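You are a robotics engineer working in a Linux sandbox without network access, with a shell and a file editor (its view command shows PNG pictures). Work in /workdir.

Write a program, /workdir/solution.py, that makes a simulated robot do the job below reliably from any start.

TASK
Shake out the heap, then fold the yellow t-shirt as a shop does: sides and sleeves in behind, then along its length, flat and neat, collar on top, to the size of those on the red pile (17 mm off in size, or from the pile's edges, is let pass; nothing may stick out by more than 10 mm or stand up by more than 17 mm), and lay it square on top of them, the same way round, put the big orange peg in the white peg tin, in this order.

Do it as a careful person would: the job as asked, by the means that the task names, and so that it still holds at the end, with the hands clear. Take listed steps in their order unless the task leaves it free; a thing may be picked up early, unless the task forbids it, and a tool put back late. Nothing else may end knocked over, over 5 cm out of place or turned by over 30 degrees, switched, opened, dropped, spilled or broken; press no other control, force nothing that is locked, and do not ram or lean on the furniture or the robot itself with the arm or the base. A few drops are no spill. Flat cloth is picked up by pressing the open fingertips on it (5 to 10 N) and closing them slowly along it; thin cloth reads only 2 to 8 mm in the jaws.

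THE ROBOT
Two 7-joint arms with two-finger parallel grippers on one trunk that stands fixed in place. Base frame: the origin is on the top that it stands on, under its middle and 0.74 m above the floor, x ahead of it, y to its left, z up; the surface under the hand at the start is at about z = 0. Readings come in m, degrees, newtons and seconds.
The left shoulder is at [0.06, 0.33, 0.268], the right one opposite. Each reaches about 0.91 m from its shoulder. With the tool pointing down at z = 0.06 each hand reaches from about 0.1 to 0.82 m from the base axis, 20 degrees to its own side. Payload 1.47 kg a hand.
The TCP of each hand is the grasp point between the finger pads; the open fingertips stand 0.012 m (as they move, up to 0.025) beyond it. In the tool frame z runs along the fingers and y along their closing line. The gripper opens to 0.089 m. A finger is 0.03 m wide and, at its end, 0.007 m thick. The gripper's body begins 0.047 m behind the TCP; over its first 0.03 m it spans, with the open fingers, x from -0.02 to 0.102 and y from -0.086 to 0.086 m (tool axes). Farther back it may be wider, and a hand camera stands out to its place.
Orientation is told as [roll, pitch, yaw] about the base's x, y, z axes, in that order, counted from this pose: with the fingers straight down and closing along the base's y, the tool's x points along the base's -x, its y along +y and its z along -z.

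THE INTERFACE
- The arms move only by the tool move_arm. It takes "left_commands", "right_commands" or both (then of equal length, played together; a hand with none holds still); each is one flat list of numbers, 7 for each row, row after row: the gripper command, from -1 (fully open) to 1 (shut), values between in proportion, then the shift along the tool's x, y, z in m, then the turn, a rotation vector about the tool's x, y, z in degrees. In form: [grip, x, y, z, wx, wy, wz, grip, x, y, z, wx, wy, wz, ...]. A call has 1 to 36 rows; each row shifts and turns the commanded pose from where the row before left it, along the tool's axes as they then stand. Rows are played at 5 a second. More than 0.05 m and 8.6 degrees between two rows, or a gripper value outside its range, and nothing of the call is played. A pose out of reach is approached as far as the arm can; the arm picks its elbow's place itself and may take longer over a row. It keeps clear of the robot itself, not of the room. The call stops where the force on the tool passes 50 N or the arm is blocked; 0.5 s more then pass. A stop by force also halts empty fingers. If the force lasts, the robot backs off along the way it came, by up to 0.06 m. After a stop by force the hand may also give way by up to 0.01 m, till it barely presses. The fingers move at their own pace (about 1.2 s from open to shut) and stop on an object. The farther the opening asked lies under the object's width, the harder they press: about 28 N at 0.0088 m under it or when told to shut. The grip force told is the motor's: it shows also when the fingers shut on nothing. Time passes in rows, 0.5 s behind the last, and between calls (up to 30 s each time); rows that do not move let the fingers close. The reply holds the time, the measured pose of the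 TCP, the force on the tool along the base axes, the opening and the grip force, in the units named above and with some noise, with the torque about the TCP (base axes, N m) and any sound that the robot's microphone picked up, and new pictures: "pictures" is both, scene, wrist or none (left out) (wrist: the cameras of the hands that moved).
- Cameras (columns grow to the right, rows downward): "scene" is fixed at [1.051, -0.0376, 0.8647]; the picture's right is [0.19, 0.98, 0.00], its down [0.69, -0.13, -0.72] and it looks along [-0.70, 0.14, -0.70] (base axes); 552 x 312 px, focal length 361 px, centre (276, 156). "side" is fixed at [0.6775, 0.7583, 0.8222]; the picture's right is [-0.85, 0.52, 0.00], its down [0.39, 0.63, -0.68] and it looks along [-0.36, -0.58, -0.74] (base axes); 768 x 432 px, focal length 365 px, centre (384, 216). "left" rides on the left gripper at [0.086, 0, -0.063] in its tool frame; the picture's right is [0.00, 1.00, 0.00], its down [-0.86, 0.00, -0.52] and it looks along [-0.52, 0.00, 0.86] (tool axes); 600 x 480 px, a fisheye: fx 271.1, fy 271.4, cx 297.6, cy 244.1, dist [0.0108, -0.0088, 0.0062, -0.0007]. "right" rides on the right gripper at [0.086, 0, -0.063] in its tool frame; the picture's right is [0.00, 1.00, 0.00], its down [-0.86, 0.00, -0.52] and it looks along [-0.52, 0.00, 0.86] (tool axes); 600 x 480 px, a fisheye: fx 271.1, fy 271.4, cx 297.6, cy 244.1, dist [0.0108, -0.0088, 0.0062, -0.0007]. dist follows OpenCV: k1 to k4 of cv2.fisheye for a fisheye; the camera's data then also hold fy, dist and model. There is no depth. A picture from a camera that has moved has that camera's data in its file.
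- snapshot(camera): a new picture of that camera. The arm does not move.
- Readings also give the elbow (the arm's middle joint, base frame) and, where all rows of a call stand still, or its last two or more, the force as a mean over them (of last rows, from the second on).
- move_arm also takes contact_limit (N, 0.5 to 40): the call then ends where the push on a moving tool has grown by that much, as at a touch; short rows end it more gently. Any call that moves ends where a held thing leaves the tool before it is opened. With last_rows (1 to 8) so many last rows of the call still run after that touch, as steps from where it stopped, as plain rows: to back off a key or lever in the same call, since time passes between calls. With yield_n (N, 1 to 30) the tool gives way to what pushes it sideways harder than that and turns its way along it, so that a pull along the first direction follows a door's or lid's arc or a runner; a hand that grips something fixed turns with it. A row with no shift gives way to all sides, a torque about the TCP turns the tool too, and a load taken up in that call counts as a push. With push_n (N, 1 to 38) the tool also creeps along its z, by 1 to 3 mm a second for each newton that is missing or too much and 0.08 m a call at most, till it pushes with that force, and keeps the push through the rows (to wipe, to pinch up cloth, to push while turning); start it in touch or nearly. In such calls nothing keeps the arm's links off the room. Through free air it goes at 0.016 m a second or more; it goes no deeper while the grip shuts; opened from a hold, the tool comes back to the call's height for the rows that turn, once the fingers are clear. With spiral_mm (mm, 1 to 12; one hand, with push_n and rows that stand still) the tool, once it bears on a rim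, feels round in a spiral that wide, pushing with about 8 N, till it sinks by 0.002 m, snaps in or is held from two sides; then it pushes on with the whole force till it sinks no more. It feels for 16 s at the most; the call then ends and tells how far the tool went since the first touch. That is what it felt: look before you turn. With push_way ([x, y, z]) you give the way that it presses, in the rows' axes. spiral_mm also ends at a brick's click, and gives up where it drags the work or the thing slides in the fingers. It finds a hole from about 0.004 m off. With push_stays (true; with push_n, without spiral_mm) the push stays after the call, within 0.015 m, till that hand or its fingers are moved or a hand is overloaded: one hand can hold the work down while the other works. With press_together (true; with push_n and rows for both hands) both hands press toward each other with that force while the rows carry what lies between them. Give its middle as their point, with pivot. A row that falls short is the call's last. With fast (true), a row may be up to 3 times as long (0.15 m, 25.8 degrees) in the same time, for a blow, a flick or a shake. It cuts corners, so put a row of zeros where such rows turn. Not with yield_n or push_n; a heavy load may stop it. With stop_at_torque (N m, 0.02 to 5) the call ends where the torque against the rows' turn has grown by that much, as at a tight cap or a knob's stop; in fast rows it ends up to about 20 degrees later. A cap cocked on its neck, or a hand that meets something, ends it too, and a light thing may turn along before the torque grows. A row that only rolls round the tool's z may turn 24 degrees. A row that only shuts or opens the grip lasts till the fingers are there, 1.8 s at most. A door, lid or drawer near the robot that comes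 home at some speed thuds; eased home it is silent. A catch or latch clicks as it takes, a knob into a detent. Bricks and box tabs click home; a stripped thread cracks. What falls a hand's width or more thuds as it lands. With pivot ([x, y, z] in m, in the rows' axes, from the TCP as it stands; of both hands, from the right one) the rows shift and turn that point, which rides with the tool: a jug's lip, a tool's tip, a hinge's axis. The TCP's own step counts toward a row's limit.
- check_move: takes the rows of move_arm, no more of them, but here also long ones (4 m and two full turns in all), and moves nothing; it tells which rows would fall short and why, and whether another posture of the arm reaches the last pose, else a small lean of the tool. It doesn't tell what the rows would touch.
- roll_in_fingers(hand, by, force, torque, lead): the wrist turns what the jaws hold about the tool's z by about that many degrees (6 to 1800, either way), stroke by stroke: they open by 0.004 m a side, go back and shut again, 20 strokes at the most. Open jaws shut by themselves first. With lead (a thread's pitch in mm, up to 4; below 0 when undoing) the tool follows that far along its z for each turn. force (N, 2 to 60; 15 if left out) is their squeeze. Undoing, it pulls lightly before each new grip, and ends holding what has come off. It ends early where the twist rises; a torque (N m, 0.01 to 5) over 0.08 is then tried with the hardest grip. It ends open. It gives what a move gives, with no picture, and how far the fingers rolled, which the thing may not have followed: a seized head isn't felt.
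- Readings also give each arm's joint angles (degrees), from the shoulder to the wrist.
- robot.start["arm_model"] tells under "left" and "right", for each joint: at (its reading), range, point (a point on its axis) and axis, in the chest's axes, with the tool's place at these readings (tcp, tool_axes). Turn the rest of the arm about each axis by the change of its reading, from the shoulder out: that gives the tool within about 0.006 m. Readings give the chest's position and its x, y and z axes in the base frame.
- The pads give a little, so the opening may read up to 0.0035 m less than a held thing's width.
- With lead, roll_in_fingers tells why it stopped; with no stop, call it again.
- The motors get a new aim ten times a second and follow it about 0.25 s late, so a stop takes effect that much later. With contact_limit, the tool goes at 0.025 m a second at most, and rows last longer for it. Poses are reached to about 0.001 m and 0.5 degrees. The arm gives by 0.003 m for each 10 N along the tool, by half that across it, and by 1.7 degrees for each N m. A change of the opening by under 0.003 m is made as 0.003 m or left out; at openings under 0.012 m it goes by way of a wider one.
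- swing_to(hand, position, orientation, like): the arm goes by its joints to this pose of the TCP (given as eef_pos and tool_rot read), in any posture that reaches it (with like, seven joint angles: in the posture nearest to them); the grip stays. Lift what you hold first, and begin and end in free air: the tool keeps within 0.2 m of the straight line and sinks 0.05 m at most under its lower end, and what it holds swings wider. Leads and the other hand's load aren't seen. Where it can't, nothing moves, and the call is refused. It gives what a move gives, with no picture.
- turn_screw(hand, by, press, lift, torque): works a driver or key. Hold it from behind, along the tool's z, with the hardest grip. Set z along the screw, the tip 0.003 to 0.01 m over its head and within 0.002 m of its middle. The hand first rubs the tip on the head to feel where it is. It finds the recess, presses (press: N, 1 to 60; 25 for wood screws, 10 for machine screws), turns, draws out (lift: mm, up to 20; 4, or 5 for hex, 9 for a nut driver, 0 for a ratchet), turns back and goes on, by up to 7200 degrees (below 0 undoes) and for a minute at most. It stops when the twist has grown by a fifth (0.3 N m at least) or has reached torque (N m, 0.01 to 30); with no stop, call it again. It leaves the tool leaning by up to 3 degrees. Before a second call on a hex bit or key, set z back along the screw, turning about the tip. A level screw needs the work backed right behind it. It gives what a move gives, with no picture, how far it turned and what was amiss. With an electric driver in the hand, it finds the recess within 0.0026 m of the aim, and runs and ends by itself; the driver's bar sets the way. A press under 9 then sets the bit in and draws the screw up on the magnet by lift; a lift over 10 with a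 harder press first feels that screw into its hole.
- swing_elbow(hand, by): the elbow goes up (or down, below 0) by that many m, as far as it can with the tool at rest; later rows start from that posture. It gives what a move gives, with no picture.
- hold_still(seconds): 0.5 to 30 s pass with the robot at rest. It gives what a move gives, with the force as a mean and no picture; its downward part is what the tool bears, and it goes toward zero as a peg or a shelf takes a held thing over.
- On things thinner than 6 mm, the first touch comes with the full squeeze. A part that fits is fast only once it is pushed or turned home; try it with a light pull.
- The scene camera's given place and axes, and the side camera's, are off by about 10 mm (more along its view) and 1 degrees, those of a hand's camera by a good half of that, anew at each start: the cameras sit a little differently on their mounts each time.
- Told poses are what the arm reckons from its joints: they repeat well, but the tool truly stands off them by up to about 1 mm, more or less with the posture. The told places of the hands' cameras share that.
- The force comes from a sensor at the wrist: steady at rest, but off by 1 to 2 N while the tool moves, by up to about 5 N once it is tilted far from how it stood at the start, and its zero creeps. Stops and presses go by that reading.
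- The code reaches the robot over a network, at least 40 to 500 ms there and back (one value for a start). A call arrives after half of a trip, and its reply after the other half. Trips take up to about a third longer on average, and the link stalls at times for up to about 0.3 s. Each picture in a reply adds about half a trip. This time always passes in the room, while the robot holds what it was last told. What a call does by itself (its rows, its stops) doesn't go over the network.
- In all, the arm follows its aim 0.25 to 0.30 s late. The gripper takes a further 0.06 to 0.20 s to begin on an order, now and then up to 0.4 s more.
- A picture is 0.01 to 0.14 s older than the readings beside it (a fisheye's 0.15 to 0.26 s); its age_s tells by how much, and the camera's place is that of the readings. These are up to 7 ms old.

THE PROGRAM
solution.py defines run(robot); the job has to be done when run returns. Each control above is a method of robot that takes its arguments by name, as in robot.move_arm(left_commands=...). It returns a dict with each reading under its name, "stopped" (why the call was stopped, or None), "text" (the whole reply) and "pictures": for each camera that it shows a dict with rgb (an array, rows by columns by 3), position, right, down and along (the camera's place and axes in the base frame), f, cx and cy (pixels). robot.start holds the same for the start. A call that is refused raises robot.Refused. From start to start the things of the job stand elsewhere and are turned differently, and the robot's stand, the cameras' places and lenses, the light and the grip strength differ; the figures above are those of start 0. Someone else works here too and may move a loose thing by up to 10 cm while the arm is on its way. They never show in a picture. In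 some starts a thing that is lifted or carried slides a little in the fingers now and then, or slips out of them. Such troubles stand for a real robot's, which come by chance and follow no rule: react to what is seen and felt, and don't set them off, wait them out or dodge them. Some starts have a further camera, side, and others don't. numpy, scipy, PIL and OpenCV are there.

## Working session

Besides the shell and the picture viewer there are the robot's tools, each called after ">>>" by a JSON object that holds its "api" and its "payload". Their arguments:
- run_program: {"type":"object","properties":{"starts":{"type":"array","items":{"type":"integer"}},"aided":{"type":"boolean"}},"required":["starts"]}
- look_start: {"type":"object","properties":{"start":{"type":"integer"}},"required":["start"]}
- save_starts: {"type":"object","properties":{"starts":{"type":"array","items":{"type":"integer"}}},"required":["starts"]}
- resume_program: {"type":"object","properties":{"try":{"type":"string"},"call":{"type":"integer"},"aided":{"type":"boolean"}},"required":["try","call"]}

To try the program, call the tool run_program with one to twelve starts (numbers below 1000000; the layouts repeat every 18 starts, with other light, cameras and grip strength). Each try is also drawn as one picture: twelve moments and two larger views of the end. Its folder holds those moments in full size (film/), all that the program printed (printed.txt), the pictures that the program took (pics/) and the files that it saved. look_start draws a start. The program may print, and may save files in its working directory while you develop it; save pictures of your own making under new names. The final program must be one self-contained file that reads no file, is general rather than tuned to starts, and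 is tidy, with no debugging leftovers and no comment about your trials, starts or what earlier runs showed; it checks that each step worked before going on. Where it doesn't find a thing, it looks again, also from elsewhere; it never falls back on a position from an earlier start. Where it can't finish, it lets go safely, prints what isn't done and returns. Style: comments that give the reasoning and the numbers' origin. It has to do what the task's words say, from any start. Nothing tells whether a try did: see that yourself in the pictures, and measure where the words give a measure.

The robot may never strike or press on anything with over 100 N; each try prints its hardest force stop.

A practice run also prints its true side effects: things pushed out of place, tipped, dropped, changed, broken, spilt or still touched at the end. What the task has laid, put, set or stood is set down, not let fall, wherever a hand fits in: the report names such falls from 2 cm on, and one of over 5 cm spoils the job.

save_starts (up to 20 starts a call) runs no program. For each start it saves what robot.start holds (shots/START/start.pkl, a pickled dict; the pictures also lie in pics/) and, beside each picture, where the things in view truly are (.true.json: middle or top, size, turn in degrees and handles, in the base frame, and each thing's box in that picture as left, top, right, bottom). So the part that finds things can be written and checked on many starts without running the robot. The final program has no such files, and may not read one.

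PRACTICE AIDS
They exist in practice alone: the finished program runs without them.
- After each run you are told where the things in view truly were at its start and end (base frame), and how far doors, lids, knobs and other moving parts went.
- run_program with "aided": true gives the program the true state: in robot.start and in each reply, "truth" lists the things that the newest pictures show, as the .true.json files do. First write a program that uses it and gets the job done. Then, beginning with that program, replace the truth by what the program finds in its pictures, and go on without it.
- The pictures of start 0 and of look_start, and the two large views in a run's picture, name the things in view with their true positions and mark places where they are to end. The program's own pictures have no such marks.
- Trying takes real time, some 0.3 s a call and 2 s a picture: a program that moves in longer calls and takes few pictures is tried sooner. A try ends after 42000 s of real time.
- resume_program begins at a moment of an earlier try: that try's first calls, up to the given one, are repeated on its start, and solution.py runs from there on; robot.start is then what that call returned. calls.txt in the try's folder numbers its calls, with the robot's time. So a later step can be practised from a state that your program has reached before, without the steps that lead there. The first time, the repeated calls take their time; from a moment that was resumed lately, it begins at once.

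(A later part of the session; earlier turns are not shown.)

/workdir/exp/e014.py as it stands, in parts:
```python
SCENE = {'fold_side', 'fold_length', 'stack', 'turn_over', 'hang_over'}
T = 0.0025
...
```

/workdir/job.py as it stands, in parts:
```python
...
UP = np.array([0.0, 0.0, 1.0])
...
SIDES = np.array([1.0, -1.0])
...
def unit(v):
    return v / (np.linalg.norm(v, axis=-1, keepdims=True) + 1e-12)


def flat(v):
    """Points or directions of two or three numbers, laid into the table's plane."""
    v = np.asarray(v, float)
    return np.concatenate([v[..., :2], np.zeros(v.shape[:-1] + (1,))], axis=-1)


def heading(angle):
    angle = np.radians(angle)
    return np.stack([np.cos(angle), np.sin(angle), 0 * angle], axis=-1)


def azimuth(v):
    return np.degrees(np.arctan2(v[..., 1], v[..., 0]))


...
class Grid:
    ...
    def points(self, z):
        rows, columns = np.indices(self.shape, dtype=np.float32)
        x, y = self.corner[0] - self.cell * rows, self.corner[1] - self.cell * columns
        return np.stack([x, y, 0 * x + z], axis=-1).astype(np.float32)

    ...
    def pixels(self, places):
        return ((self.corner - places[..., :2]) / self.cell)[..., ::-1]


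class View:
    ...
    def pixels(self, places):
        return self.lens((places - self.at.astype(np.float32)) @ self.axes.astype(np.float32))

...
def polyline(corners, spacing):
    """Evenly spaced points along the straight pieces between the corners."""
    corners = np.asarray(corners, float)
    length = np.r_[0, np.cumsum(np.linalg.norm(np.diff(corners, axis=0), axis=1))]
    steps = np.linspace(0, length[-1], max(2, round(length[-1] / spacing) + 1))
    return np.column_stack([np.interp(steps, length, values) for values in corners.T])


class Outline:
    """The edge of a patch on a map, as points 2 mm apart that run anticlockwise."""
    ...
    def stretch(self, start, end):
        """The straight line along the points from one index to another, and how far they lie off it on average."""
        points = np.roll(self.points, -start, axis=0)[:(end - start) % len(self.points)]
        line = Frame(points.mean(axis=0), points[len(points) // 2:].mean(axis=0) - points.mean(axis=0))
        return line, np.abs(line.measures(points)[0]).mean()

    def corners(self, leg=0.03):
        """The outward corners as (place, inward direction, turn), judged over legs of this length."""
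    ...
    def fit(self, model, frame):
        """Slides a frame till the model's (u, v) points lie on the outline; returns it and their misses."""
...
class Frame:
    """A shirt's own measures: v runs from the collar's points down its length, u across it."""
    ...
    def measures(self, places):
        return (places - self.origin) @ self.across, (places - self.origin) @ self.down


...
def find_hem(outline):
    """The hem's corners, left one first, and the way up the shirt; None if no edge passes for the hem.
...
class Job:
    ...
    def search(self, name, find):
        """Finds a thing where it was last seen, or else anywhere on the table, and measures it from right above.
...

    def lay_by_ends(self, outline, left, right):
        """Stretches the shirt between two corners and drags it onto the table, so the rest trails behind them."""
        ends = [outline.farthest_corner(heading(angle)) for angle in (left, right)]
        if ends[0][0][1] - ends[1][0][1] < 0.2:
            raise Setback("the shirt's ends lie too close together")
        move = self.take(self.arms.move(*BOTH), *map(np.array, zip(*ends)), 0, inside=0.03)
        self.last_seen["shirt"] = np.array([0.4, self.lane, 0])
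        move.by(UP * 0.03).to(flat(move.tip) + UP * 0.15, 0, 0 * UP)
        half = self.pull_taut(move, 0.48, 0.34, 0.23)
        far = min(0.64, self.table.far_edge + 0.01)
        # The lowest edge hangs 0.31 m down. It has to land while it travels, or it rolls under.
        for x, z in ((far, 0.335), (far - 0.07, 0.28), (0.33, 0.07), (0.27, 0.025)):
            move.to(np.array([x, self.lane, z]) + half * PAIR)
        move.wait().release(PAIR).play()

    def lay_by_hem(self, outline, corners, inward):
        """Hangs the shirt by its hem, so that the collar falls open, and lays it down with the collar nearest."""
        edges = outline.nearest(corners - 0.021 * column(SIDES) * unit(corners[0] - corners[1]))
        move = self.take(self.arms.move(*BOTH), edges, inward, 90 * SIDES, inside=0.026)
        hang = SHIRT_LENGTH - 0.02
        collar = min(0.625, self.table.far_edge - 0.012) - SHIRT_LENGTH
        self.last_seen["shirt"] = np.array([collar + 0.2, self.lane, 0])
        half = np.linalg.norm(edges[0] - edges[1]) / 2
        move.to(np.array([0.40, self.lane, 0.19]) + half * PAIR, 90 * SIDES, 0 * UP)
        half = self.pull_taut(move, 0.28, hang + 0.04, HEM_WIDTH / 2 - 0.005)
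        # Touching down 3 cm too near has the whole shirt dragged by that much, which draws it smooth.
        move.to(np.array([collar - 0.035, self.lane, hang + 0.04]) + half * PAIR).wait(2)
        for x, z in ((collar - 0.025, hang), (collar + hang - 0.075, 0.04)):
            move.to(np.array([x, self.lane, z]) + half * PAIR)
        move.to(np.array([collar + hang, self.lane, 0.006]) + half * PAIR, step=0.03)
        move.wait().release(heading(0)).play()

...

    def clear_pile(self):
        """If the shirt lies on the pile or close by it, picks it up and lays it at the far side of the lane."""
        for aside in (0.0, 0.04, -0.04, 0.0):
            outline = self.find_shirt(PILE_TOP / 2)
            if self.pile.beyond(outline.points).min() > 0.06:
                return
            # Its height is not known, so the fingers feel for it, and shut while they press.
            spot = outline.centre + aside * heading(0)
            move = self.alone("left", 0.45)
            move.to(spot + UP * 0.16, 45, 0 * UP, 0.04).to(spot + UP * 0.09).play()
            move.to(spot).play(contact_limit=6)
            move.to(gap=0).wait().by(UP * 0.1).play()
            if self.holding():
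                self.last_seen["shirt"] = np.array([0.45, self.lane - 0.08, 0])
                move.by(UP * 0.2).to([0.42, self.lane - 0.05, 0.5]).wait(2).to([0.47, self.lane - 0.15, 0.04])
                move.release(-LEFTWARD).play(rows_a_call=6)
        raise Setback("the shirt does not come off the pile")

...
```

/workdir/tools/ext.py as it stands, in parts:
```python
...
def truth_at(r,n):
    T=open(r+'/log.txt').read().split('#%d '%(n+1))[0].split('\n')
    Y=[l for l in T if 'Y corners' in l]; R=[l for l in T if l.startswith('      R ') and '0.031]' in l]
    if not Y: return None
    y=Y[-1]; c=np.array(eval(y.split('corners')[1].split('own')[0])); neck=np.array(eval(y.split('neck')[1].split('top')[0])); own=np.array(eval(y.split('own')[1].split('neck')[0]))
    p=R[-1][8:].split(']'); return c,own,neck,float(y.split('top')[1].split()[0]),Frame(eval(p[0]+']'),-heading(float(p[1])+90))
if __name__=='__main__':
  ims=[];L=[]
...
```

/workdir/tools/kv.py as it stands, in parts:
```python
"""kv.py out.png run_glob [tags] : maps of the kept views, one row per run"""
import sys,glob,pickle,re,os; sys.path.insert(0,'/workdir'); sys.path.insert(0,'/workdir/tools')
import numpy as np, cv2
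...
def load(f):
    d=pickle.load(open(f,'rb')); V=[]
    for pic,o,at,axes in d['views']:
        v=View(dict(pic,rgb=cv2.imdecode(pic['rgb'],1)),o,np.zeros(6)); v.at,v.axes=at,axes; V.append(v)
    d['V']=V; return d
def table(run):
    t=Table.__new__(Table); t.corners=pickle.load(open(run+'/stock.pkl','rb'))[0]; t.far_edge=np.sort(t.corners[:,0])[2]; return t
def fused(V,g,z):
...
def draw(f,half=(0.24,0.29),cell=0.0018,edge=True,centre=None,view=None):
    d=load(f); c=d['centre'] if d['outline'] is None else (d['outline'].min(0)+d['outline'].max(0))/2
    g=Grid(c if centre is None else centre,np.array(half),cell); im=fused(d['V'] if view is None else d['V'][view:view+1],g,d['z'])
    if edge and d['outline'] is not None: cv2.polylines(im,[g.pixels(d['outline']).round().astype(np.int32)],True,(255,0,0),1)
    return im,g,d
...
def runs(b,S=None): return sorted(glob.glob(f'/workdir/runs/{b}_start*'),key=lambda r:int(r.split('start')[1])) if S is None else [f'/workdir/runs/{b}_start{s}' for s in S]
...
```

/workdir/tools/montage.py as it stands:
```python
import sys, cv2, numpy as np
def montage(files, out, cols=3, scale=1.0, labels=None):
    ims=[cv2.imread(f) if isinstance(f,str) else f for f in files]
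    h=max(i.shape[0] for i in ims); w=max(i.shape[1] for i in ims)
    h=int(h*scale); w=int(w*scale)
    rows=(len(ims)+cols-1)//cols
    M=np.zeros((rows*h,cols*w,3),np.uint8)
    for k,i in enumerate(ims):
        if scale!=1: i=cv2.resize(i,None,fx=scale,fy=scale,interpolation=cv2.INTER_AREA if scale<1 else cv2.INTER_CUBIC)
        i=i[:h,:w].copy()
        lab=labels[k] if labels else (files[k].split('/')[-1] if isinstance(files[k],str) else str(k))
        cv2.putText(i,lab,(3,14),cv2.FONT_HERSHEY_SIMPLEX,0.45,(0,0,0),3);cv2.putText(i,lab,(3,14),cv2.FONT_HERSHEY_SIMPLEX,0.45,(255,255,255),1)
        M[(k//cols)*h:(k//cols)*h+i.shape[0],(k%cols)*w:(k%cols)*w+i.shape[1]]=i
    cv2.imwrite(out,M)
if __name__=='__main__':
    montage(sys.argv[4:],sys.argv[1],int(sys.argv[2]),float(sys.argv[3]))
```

View /workdir/view/a.png

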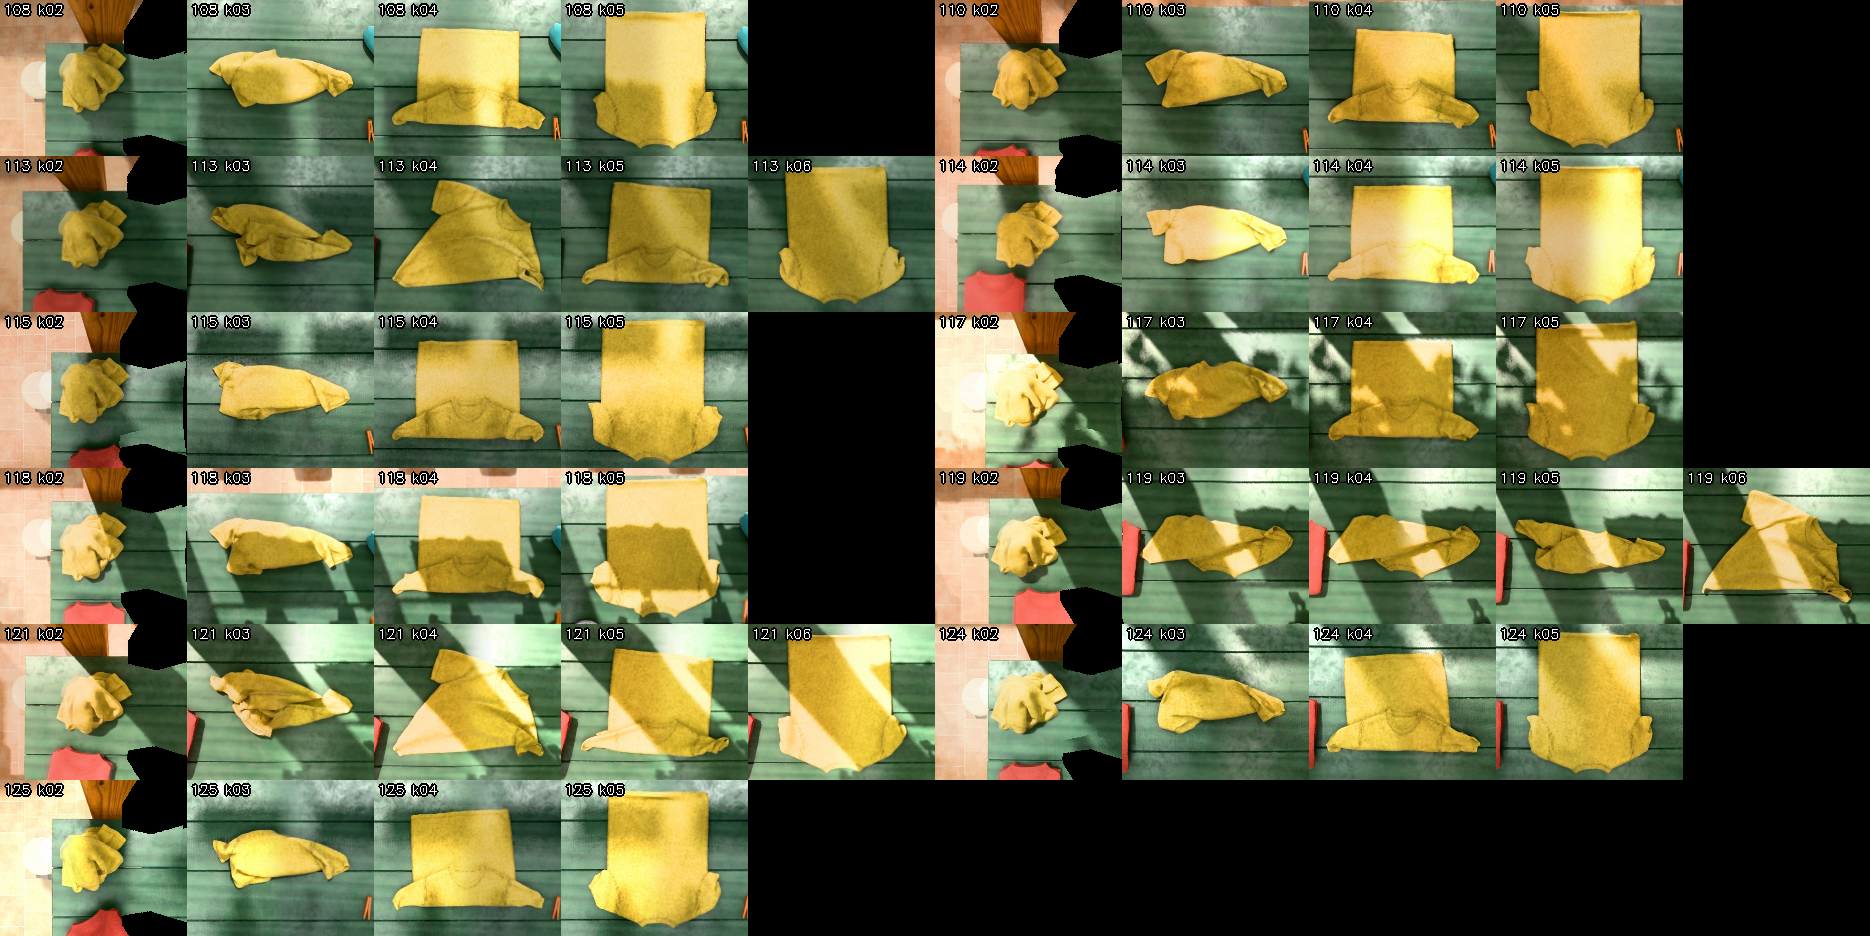

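View /workdir/view/b.png

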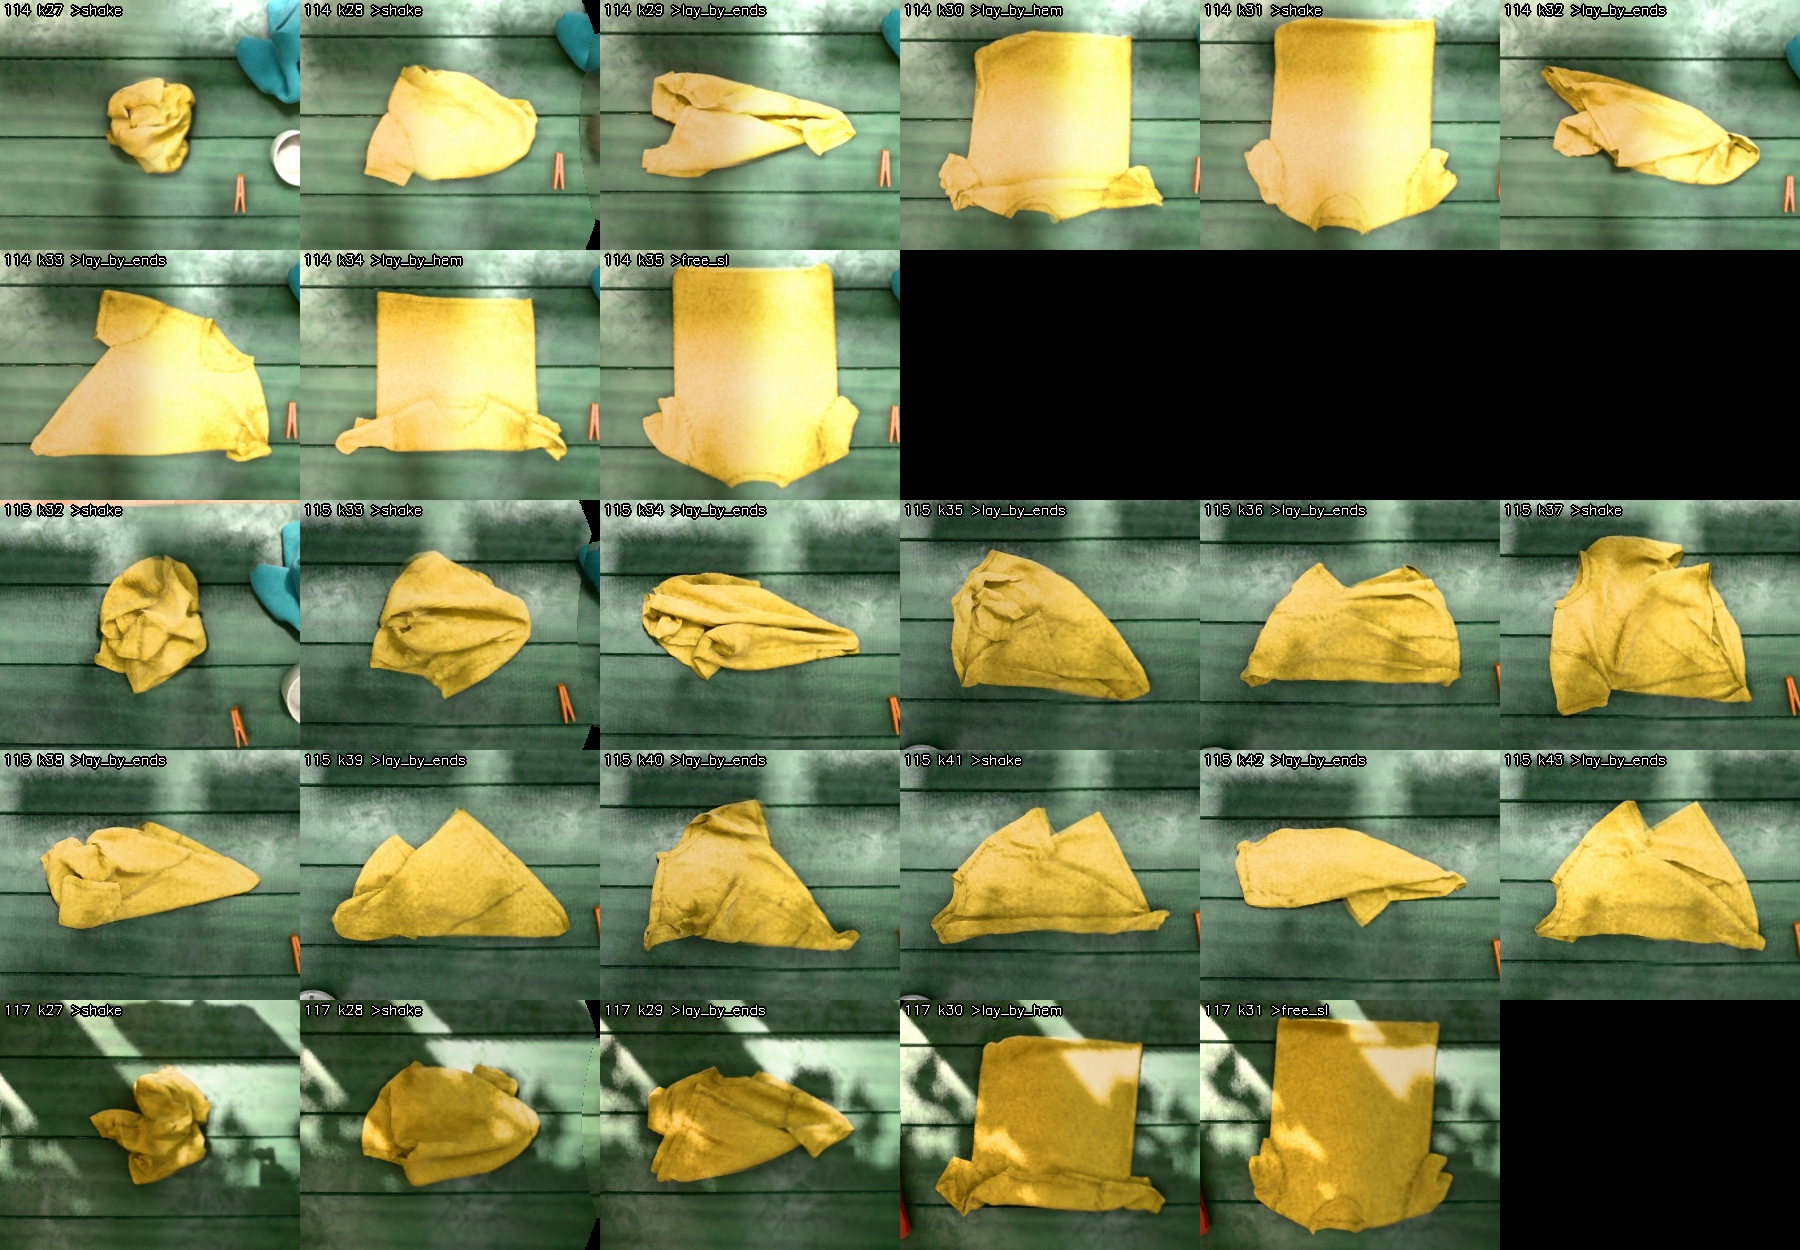

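```bash
cd /workdir/tools; cat > states.py <<'E'
"""all kept spread states with truth and the action that led to them"""
import sys; sys.path.insert(0,'/workdir/tools')
from kv import *
import ast
def states(batches):
    out=[]
    for b in batches:
      for r in runs(b):
        if not os.path.exists(r+'/log.txt') or not os.path.exists(r+'/stock.pkl'): continue
        own=None; act=None; neck=None
        for l in open(r+'/log.txt'):
            m=re.search(r'own (\[\[.*?\]\]) neck (\[.*?\])',l)
            if m: own=np.array(ast.literal_eval(m.group(1))); neck=np.array(ast.literal_eval(m.group(2)))
            if l.startswith('#'):
                for w in ('shake','lay_by_ends','lay_by_hem','clear_pile','fold_','let_go','free_sl','turn_over'):
                    if w in l: act=w
            m=re.match(r"   KEEP (\d+) \['(spread|find_flat)'\] \(",l)
            if m and own is not None:
                f=r+'/k%02d_%s.pkl'%(int(m.group(1)),m.group(2)); out.append(dict(f=f,own=own,neck=neck,act=act,name=os.path.basename(r).replace('_start',':')+' k'+m.group(1)))
    return out
def as_outline(P):
    o=Outline.__new__(Outline); o.points=P; sl=np.cross(P,np.roll(P,-1,0))[:,2]/2; o.area=sl.sum(); o.centre=sl@(P+np.roll(P,-1,0))/3/sl.sum()
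    o.normals=unit(np.cross(np.roll(P,-3,0)-np.roll(P,3,0),UP)); o.tree=cKDTree(P); return o
if __name__=='__main__':
    S=states(['%03d'%i for i in range(13,25)])
    import collections; print(collections.Counter((s['name'][:3],s['act']) for s in S))
E
python3 states.py
```

```text
Counter({('023', 'lay_by_ends'): 77, ('023', 'shake'): 58, ('023', 'let_go'): 55, ('013', 'lay_by_hem'): 35, ('023', 'free_sl'): 26, ('013', 'lay_by_ends'): 24, ('022', 'free_sl'): 22, ('022', 'lay_by_ends'): 19, ('023', 'lay_by_hem'): 18, ('020', 'lay_by_ends'): 16, ('022', 'shake'): 15, ('013', None): 12, ('014', None): 12, ('014', 'lay_by_ends'): 12, ('017', None): 12, ('020', None): 12, ('020', 'shake'): 12, ('020', 'lay_by_hem'): 12, ('022', None): 12, ('023', None): 12, ('017', 'lay_by_ends'): 11, ('022', 'lay_by_hem'): 11, ('017', 'lay_by_hem'): 10, ('023', 'clear_pile'): 10, ('014', 'lay_by_hem'): 8, ('017', 'shake'): 7, ('017', 'let_go'): 3, ('020', 'let_go'): 1, ('022', 'let_go'): 1})
```

```bash
cd /workdir/tools; cat > edges.py <<'E'
from states import *
def seam_score(views, pts, normals, offs=np.arange(0.008,0.026,0.001), d=0.003):
    arcs=np.array([pts-normals*o for o in offs])+UP*0.004
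    sc=[]
    for view in views:
        light=cv2.GaussianBlur(np.log(view.picture["rgb"].sum(axis=-1,dtype=np.float32)+30),(0,0),0.6)
        l,s,r=(cv2.remap(light,view.pixels(arcs+st*normals),None,cv2.INTER_LINEAR) for st in (-d,0,d))
        dark=(l+r)/2-s; sc.append(np.clip(dark/(np.median(np.abs(dark))+1e-4),-3,3).mean(1))
    sc=np.mean(sc,0); return sc.max(),offs[sc.argmax()]
def cands(o,views):
    C=o.corners(); idx=[o.tree.query(c[0])[1] for c in C]; n=len(o.points); out=[]
    for (i,a),(j,b) in itertools.permutations(enumerate(idx),2):
        arc=(b-a)%n*o.SPACING; L=np.linalg.norm(o.points[a]-o.points[b])
        if not 0.17<L<0.39 or arc>1.25*L: continue
        line,miss=o.stretch(a+12,b-12)
        if miss>0.009: continue
        k=(a+np.arange(15,(b-a)%n-15))%n; sm=ndimage.gaussian_filter1d(o.points,4,axis=0,mode='wrap')
        nn=unit(np.cross(np.roll(sm,-6,0)-np.roll(sm,6,0),UP))
        s,off=seam_score(views,sm[k],nn[k])
        out.append(dict(a=a,b=b,L=L,miss=miss,ta=C[i][2],tb=C[j][2],seam=s,off=off))
    return out
if __name__=='__main__':
    S=[s for s in states(['020','022','023']) if s['act'] in('lay_by_ends','lay_by_hem')]
    for s in S:
        d=load(s['f']); o=as_outline(d['outline']); s['c']=cands(o,d['V']); s['P']=o.points
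        for c in s['c']:
            e=o.points[[c['a'],c['b']]]; c['d']=min(np.linalg.norm(flat(e-s['own'][[0,1]]),axis=1).max(),np.linalg.norm(flat(e-s['own'][[1,0]]),axis=1).max())
    pickle.dump(S,open('/tmp/edges.pkl','wb'))
    A=np.array([[c[k] for k in('d','L','miss','ta','tb','seam','off')] for s in S for c in s['c']]); h=A[:,0]<0.085
    for m in (h,~h): print(m.sum()); print(np.percentile(A[m],[0,5,25,50,75,95,100],axis=0))
E
python3 edges.py
```

```text
107
[[  0.002   0.206   0.     47.751  48.409   0.133   0.008]
 [  0.003   0.241   0.001  61.734  55.821   0.331   0.008]
 [  0.004   0.302   0.001  76.169  71.43    1.101   0.01 ]
 [  0.008   0.309   0.001  79.484  76.816   1.579   0.012]
 [  0.015   0.313   0.002  84.044  80.273   2.099   0.013]
 [  0.073   0.318   0.004  92.51   89.5     2.347   0.018]
 [  0.081   0.356   0.009 106.394 117.086   2.521   0.025]]
352
[[  0.086   0.171   0.     45.028  45.08   -0.155   0.008]
 [  0.119   0.192   0.001  47.286  47.868   0.062   0.01 ]
 [  0.304   0.224   0.001  54.231  55.589   0.258   0.014]
 [  0.32    0.262   0.003  69.314  70.079   0.416   0.016]
 [  0.399   0.297   0.007  79.5    79.059   0.637   0.019]
 [  0.469   0.36    0.008 105.998  97.963   1.151   0.024]
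 [  0.484   0.389   0.009 132.223 146.972   1.478   0.025]]
```

```bash
cd /workdir/tools; cat > /tmp/c.py <<'E'
import sys; sys.path.insert(0,'/workdir/tools')
from states import *
S=pickle.load(open('/tmp/edges.pkl','rb')); ims=[];lab=[]
for s in S:
    if s['act']!='lay_by_ends' or not s['name'].startswith('023') : continue
    o=as_outline(s['P'])
    if find_hem(o): continue
    im,g,d=draw(s['f'],half=(0.21,0.27),cell=0.002,edge=False)
    for c in s['c']:
        e=g.pixels(s['P'][[c['a'],c['b']]]).astype(int); col=(255,0,0) if c['d']<0.085 else (0,0,255)
        cv2.line(im,tuple(e[0]),tuple(e[1]),col,1); m=e.mean(0).astype(int)
        cv2.putText(im,'%d/%.1f'%(c['L']*100,c['seam']),(m[0]-25,m[1]),0,0.42,col,1,cv2.LINE_AA)
    for k in range(4): cv2.circle(im,tuple(g.pixels(s['own'][k]).astype(int)),3,(255,0,255) if k<2 else (255,255,255),-1)
    ims.append(im); lab.append(s['name'][4:])
print(len(ims)); montage(ims[:35],'/workdir/view/a.png',7,1.0,lab[:35]); montage(ims[35:],'/workdir/view/b.png',7,1.0,lab[35:])
E
python3 /tmp/c.py
```

```text
59
```

View /workdir/view/a.png

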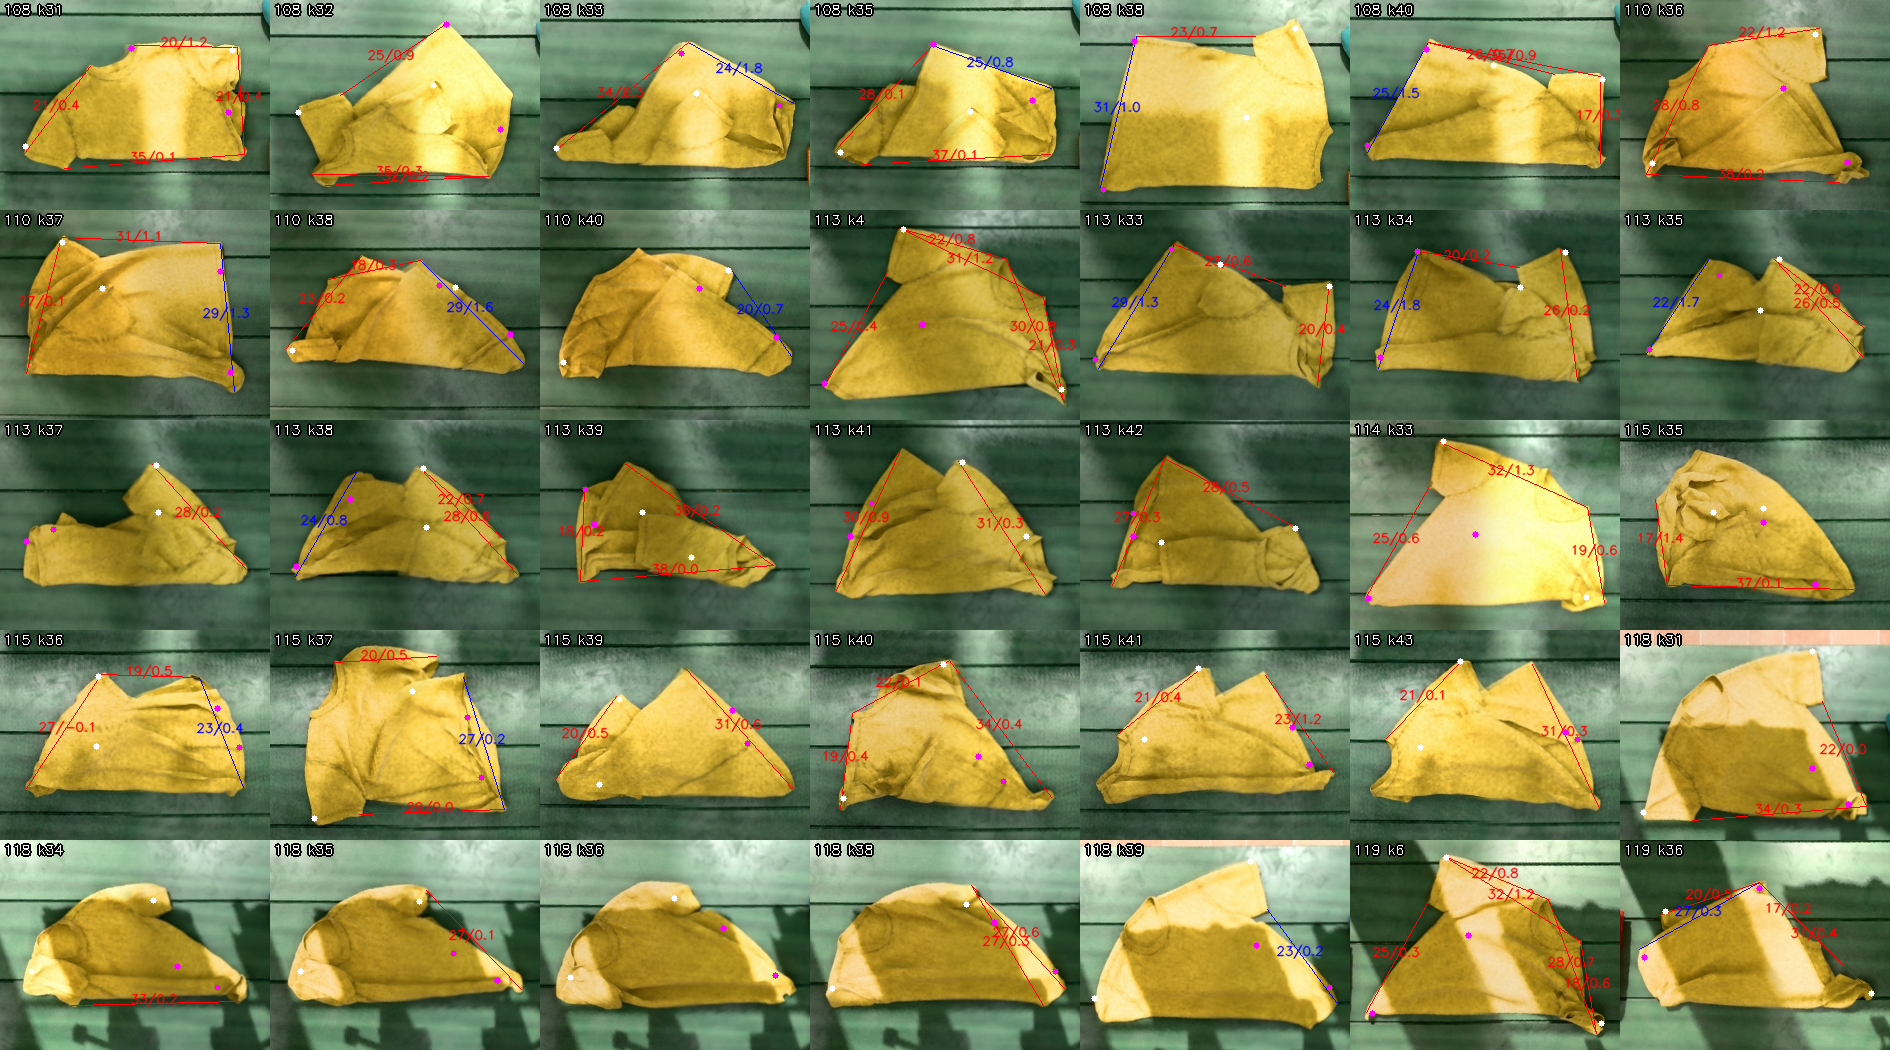

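View /workdir/view/b.png

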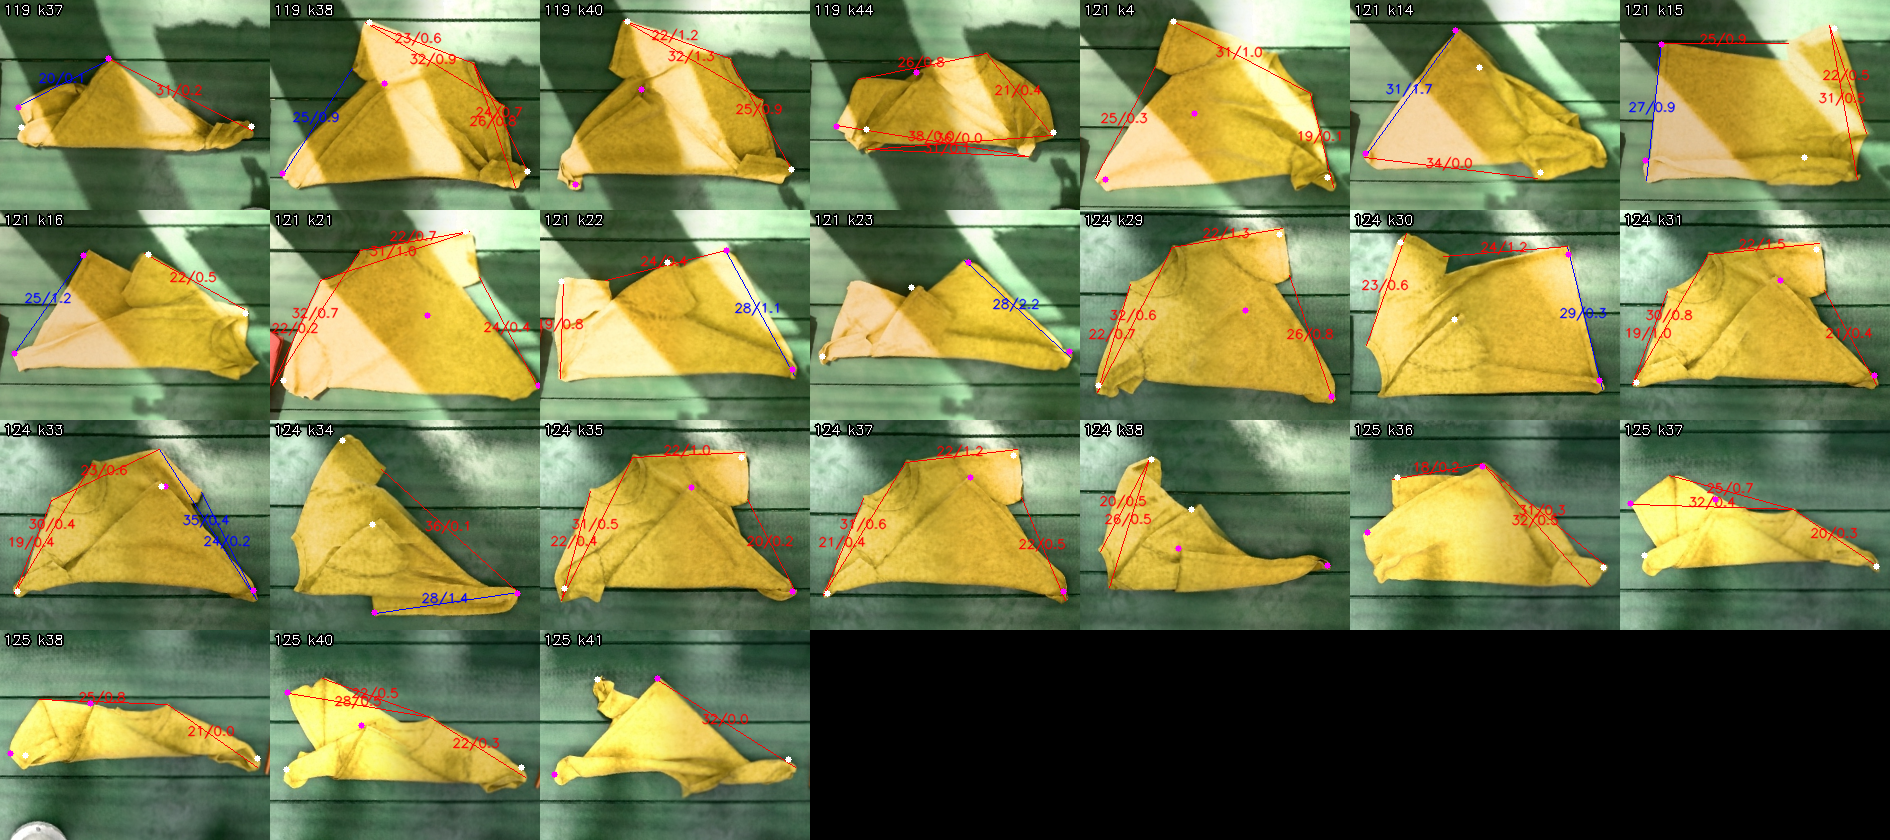

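```bash
cd /workdir/tools; cat > /tmp/c.py <<'E'
import sys; sys.path.insert(0,'/workdir/tools')
from states import *
S=pickle.load(open('/tmp/edges.pkl','rb'))
im=np.full((700,1000,3),255,np.uint8)
for nm,col in zip(['023:124 k29','023:114 k33','023:113 k4','023:121 k4','023:119 k40','023:110 k36','023:108 k38','023:124 k30','023:121 k15','023:118 k39'],itertools.cycle([(255,0,0),(0,160,0),(0,0,255),(200,0,200),(0,150,150)])):
    s=[s for s in S if s['name']==nm][0]; o=as_outline(s['P']); tip=max(s['own'][2:],key=lambda p:p[0])
    c=min(o.corners(),key=lambda c:np.linalg.norm(c[0]-flat(tip))); i=o.tree.query(c[0])[1]; n=len(o.points)
    side=min((1,-1),key=lambda sd:np.linalg.norm(o.points[(i+sd*120)%n]-flat(s['neck'])))
    fr=Frame(c[0],o.points[(i+side*80)%n]-c[0]); u,v=fr.measures(o.points); u=u*side
    cv2.polylines(im,[np.c_[100+v*2000,100+u*2000].astype(np.int32)],True,col,1)
for k in range(0,46,5): cv2.line(im,(100+k*20,0),(100+k*20,700),(200,200,200)); cv2.line(im,(0,100+k*20),(1000,100+k*20),(200,200,200))
cv2.imwrite('/workdir/view/a.png',im)
for s in states(['020','022','023']):
    if s['act']=='shake':
        P=load(s['f'])['outline']; r=P[P[:,1].argmin()]; l=P[P[:,1].argmax()]
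        f=lambda p:('HHSSN'[np.linalg.norm(flat(np.vstack([s['own'],s['neck']]))-p,axis=1).argmin()],round(np.linalg.norm(flat(np.vstack([s['own'],s['neck']]))-p,axis=1).min(),2))
        print(s['name'],'%.3f'%np.ptp(P[:,1]),'%s%.2f %s%.2f'%(f(l)+f(r)),end=' | ')
E
python3 /tmp/c.py
```

```text
020:0 k3 0.424 S0.01 S0.02 | 020:1 k3 0.443 S0.01 S0.02 | 020:2 k3 0.429 S0.02 S0.02 | 020:3 k3 0.456 S0.01 S0.02 | 020:4 k3 0.451 H0.02 S0.01 | 020:5 k3 0.448 H0.02 S0.01 | 020:7 k3 0.432 S0.01 S0.01 | 020:9 k3 0.439 S0.02 S0.03 | 020:10 k3 0.448 S0.02 S0.02 | 020:13 k3 0.456 H0.01 S0.01 | 020:16 k3 0.455 H0.02 S0.01 | 020:17 k3 0.436 S0.01 S0.02 | 022:0 k3 0.421 S0.06 S0.02 | 022:0 k6 0.472 H0.06 S0.01 | 022:0 k9 0.475 H0.00 S0.01 | 022:1 k3 0.437 S0.02 S0.02 | 022:3 k3 0.436 S0.03 S0.01 | 022:6 k3 0.422 S0.10 S0.02 | 022:8 k3 0.439 S0.03 S0.02 | 022:10 k3 0.460 S0.02 S0.02 | 022:11 k3 0.489 H0.00 S0.01 | 022:11 k5 0.469 H0.00 S0.01 | 022:12 k3 0.458 H0.03 S0.01 | 022:13 k3 0.459 H0.01 S0.01 | 022:14 k3 0.436 S0.03 S0.01 | 022:15 k3 0.441 S0.03 S0.01 | 022:17 k3 0.452 S0.02 S0.02 | 023:108 k3 0.456 S0.02 S0.01 | 023:108 k30 0.397 S0.01 H0.10 | 023:108 k34 0.421 S0.02 H0.09 | 023:108 k39 0.430 H0.00 N0.03 | 023:110 k3 0.451 S0.02 S0.01 | 023:110 k30 0.334 S0.01 H0.10 | 023:110 k31 0.417 S0.04 S0.02 | 023:110 k34 0.376 S0.06 S0.01 | 023:110 k35 0.428 S0.08 H0.03 | 023:110 k39 0.435 S0.03 H0.06 | 023:112 k10 0.313 S0.03 N0.07 | 023:112 k12 0.306 S0.03 N0.11 | 023:112 k15 0.108 S0.03 H0.10 | 023:112 k16 0.397 S0.03 S0.05 | 023:112 k64 0.153 S0.01 H0.12 | 023:112 k65 0.417 S0.01 S0.02 | 023:112 k71 0.303 S0.01 N0.12 | 023:112 k73 0.301 S0.01 S0.15 | 023:112 k75 0.100 S0.01 H0.06 | 023:112 k76 0.389 S0.01 S0.05 | 023:113 k3 0.450 H0.02 S0.02 | 023:113 k32 0.413 H0.00 S0.02 | 023:113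 k36 0.405 H0.06 N0.02 | 023:113 k40 0.427 H0.05 N0.06 | 023:114 k3 0.447 S0.02 S0.01 | 023:114 k28 0.343 S0.01 H0.11 | 023:114 k29 0.416 H0.02 S0.02 | 023:114 k32 0.435 H0.00 S0.04 | 023:115 k3 0.433 S0.02 S0.02 | 023:115 k33 0.321 H0.07 S0.17 | 023:115 k34 0.433 N0.03 H0.08 | 023:115 k38 0.437 N0.04 H0.11 | 023:115 k42 0.460 S0.08 H0.08 | 023:117 k3 0.457 S0.02 S0.03 | 023:117 k28 0.357 S0.02 H0.10 | 023:117 k29 0.411 S0.06 S0.03 | 023:118 k3 0.456 S0.02 S0.02 | 023:118 k30 0.415 S0.01 H0.07 | 023:118 k33 0.432 S0.04 H0.07 | 023:118 k37 0.458 S0.06 H0.06 | 023:119 k3 0.489 H0.00 S0.01 | 023:119 k5 0.477 H0.00 S0.02 | 023:119 k34 0.330 S0.00 H0.12 | 023:119 k35 0.416 S0.02 S0.01 | 023:119 k39 0.463 H0.03 S0.00 | 023:119 k43 0.415 H0.03 S0.05 | 023:121 k3 0.456 H0.01 S0.01 | 023:121 k13 0.448 H0.00 N0.09 | 023:121 k20 0.453 S0.03 H0.01 | 023:124 k3 0.438 S0.04 S0.02 | 023:124 k28 0.426 N0.01 H0.01 | 023:124 k32 0.486 S0.01 H0.01 | 023:124 k36 0.487 S0.01 H0.01 | 023:125 k3 0.435 S0.02 S0.01 | 023:125 k31 0.300 S0.03 S0.12 | 023:125 k32 0.435 S0.02 S0.02 | 023:125 k35 0.426 H0.07 S0.01 | 023:125 k39 0.450 S0.01 S0.01 | 
```

View /workdir/view/a.png

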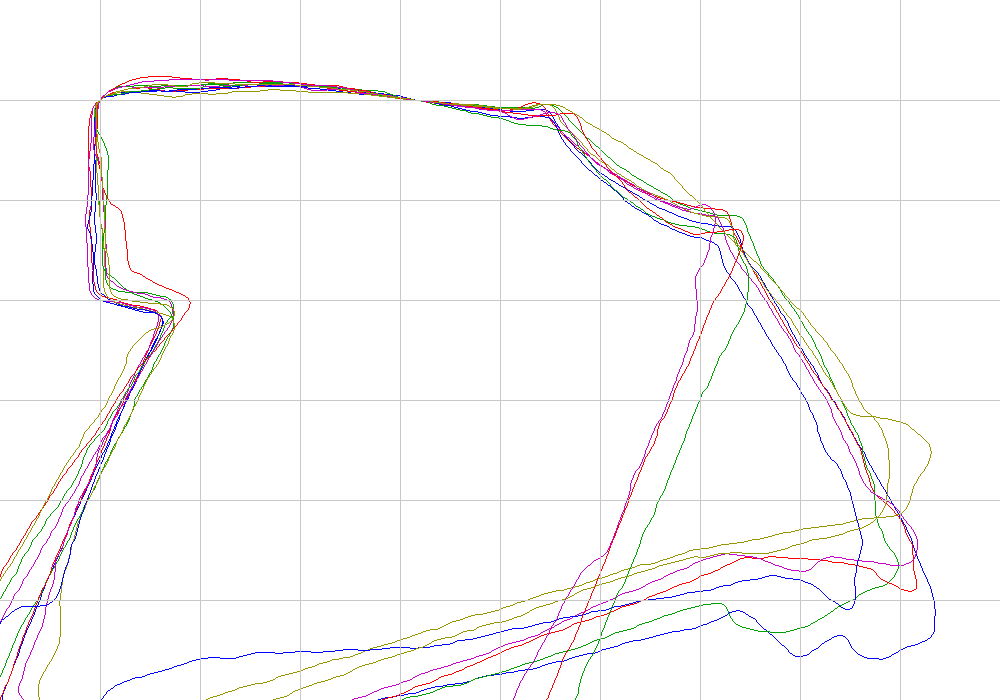

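```bash
cd /workdir/tools; cat > /tmp/c.py <<'E'
import sys; sys.path.insert(0,'/workdir/tools')
from states import *
import time
SLEEVE=polyline([(0.107,0.03),(0.10,0),(0,0),(-0.007,0.07),(0.006,0.222),(0.04,0.26),(0.06,0.31)],0.008)
def sl(o):
    res=[]
    for (place,inward,turn),side in itertools.product(o.corners(),SIDES):
        fr,miss=o.fit(SLEEVE*[side,1],Frame(place,heading(azimuth(inward)-45*side)))
        if np.linalg.norm(fr.origin-place)<0.025: res.append((np.minimum(miss,0.015).mean(),place,inward,side,fr))
    return sorted(res,key=lambda r:r[0])
S=[s for s in states(['020','022','023']) if s['act'] in('lay_by_ends',)]
ims=[];lab=[]
for s in S:
    o=as_outline(load(s['f'])['outline'])
    if find_hem(o): continue
    t=time.time(); R=sl(o); near=o.points[:,0].min()
    R=[r for r in R if r[1][0]>near+0.08]
    im,g,d=draw(s['f'],half=(0.21,0.27),cell=0.0026,edge=False); txt=''
    if R:
        r=R[0]; dist=np.linalg.norm(flat(s['own'][2:])-r[1],axis=1).min(); txt='%.1f'%(r[0]*1e3)
        cv2.polylines(im,[g.pixels(r[4].place(*(SLEEVE*[r[3],1]).T)).astype(np.int32)],False,(255,0,0) if dist<0.035 else (0,0,255),1)
        far=max(o.corners(),key=lambda c:np.linalg.norm(c[0]-r[1]))[0]
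        cv2.line(im,tuple(g.pixels(r[1]).astype(int)),tuple(g.pixels(far).astype(int)),(0,0,0),1)
    for k in range(4): cv2.circle(im,tuple(g.pixels(s['own'][k]).astype(int)),2,(255,0,255) if k<2 else (255,255,255),-1)
    ims.append(im); lab.append(s['name'][1:]+' '+txt)
print(len(ims),time.time()-t); montage(ims,'/workdir/view/a.png',9,1.0,lab)
E
python3 /tmp/c.py
```

```text
70 0.034387826919555664
```

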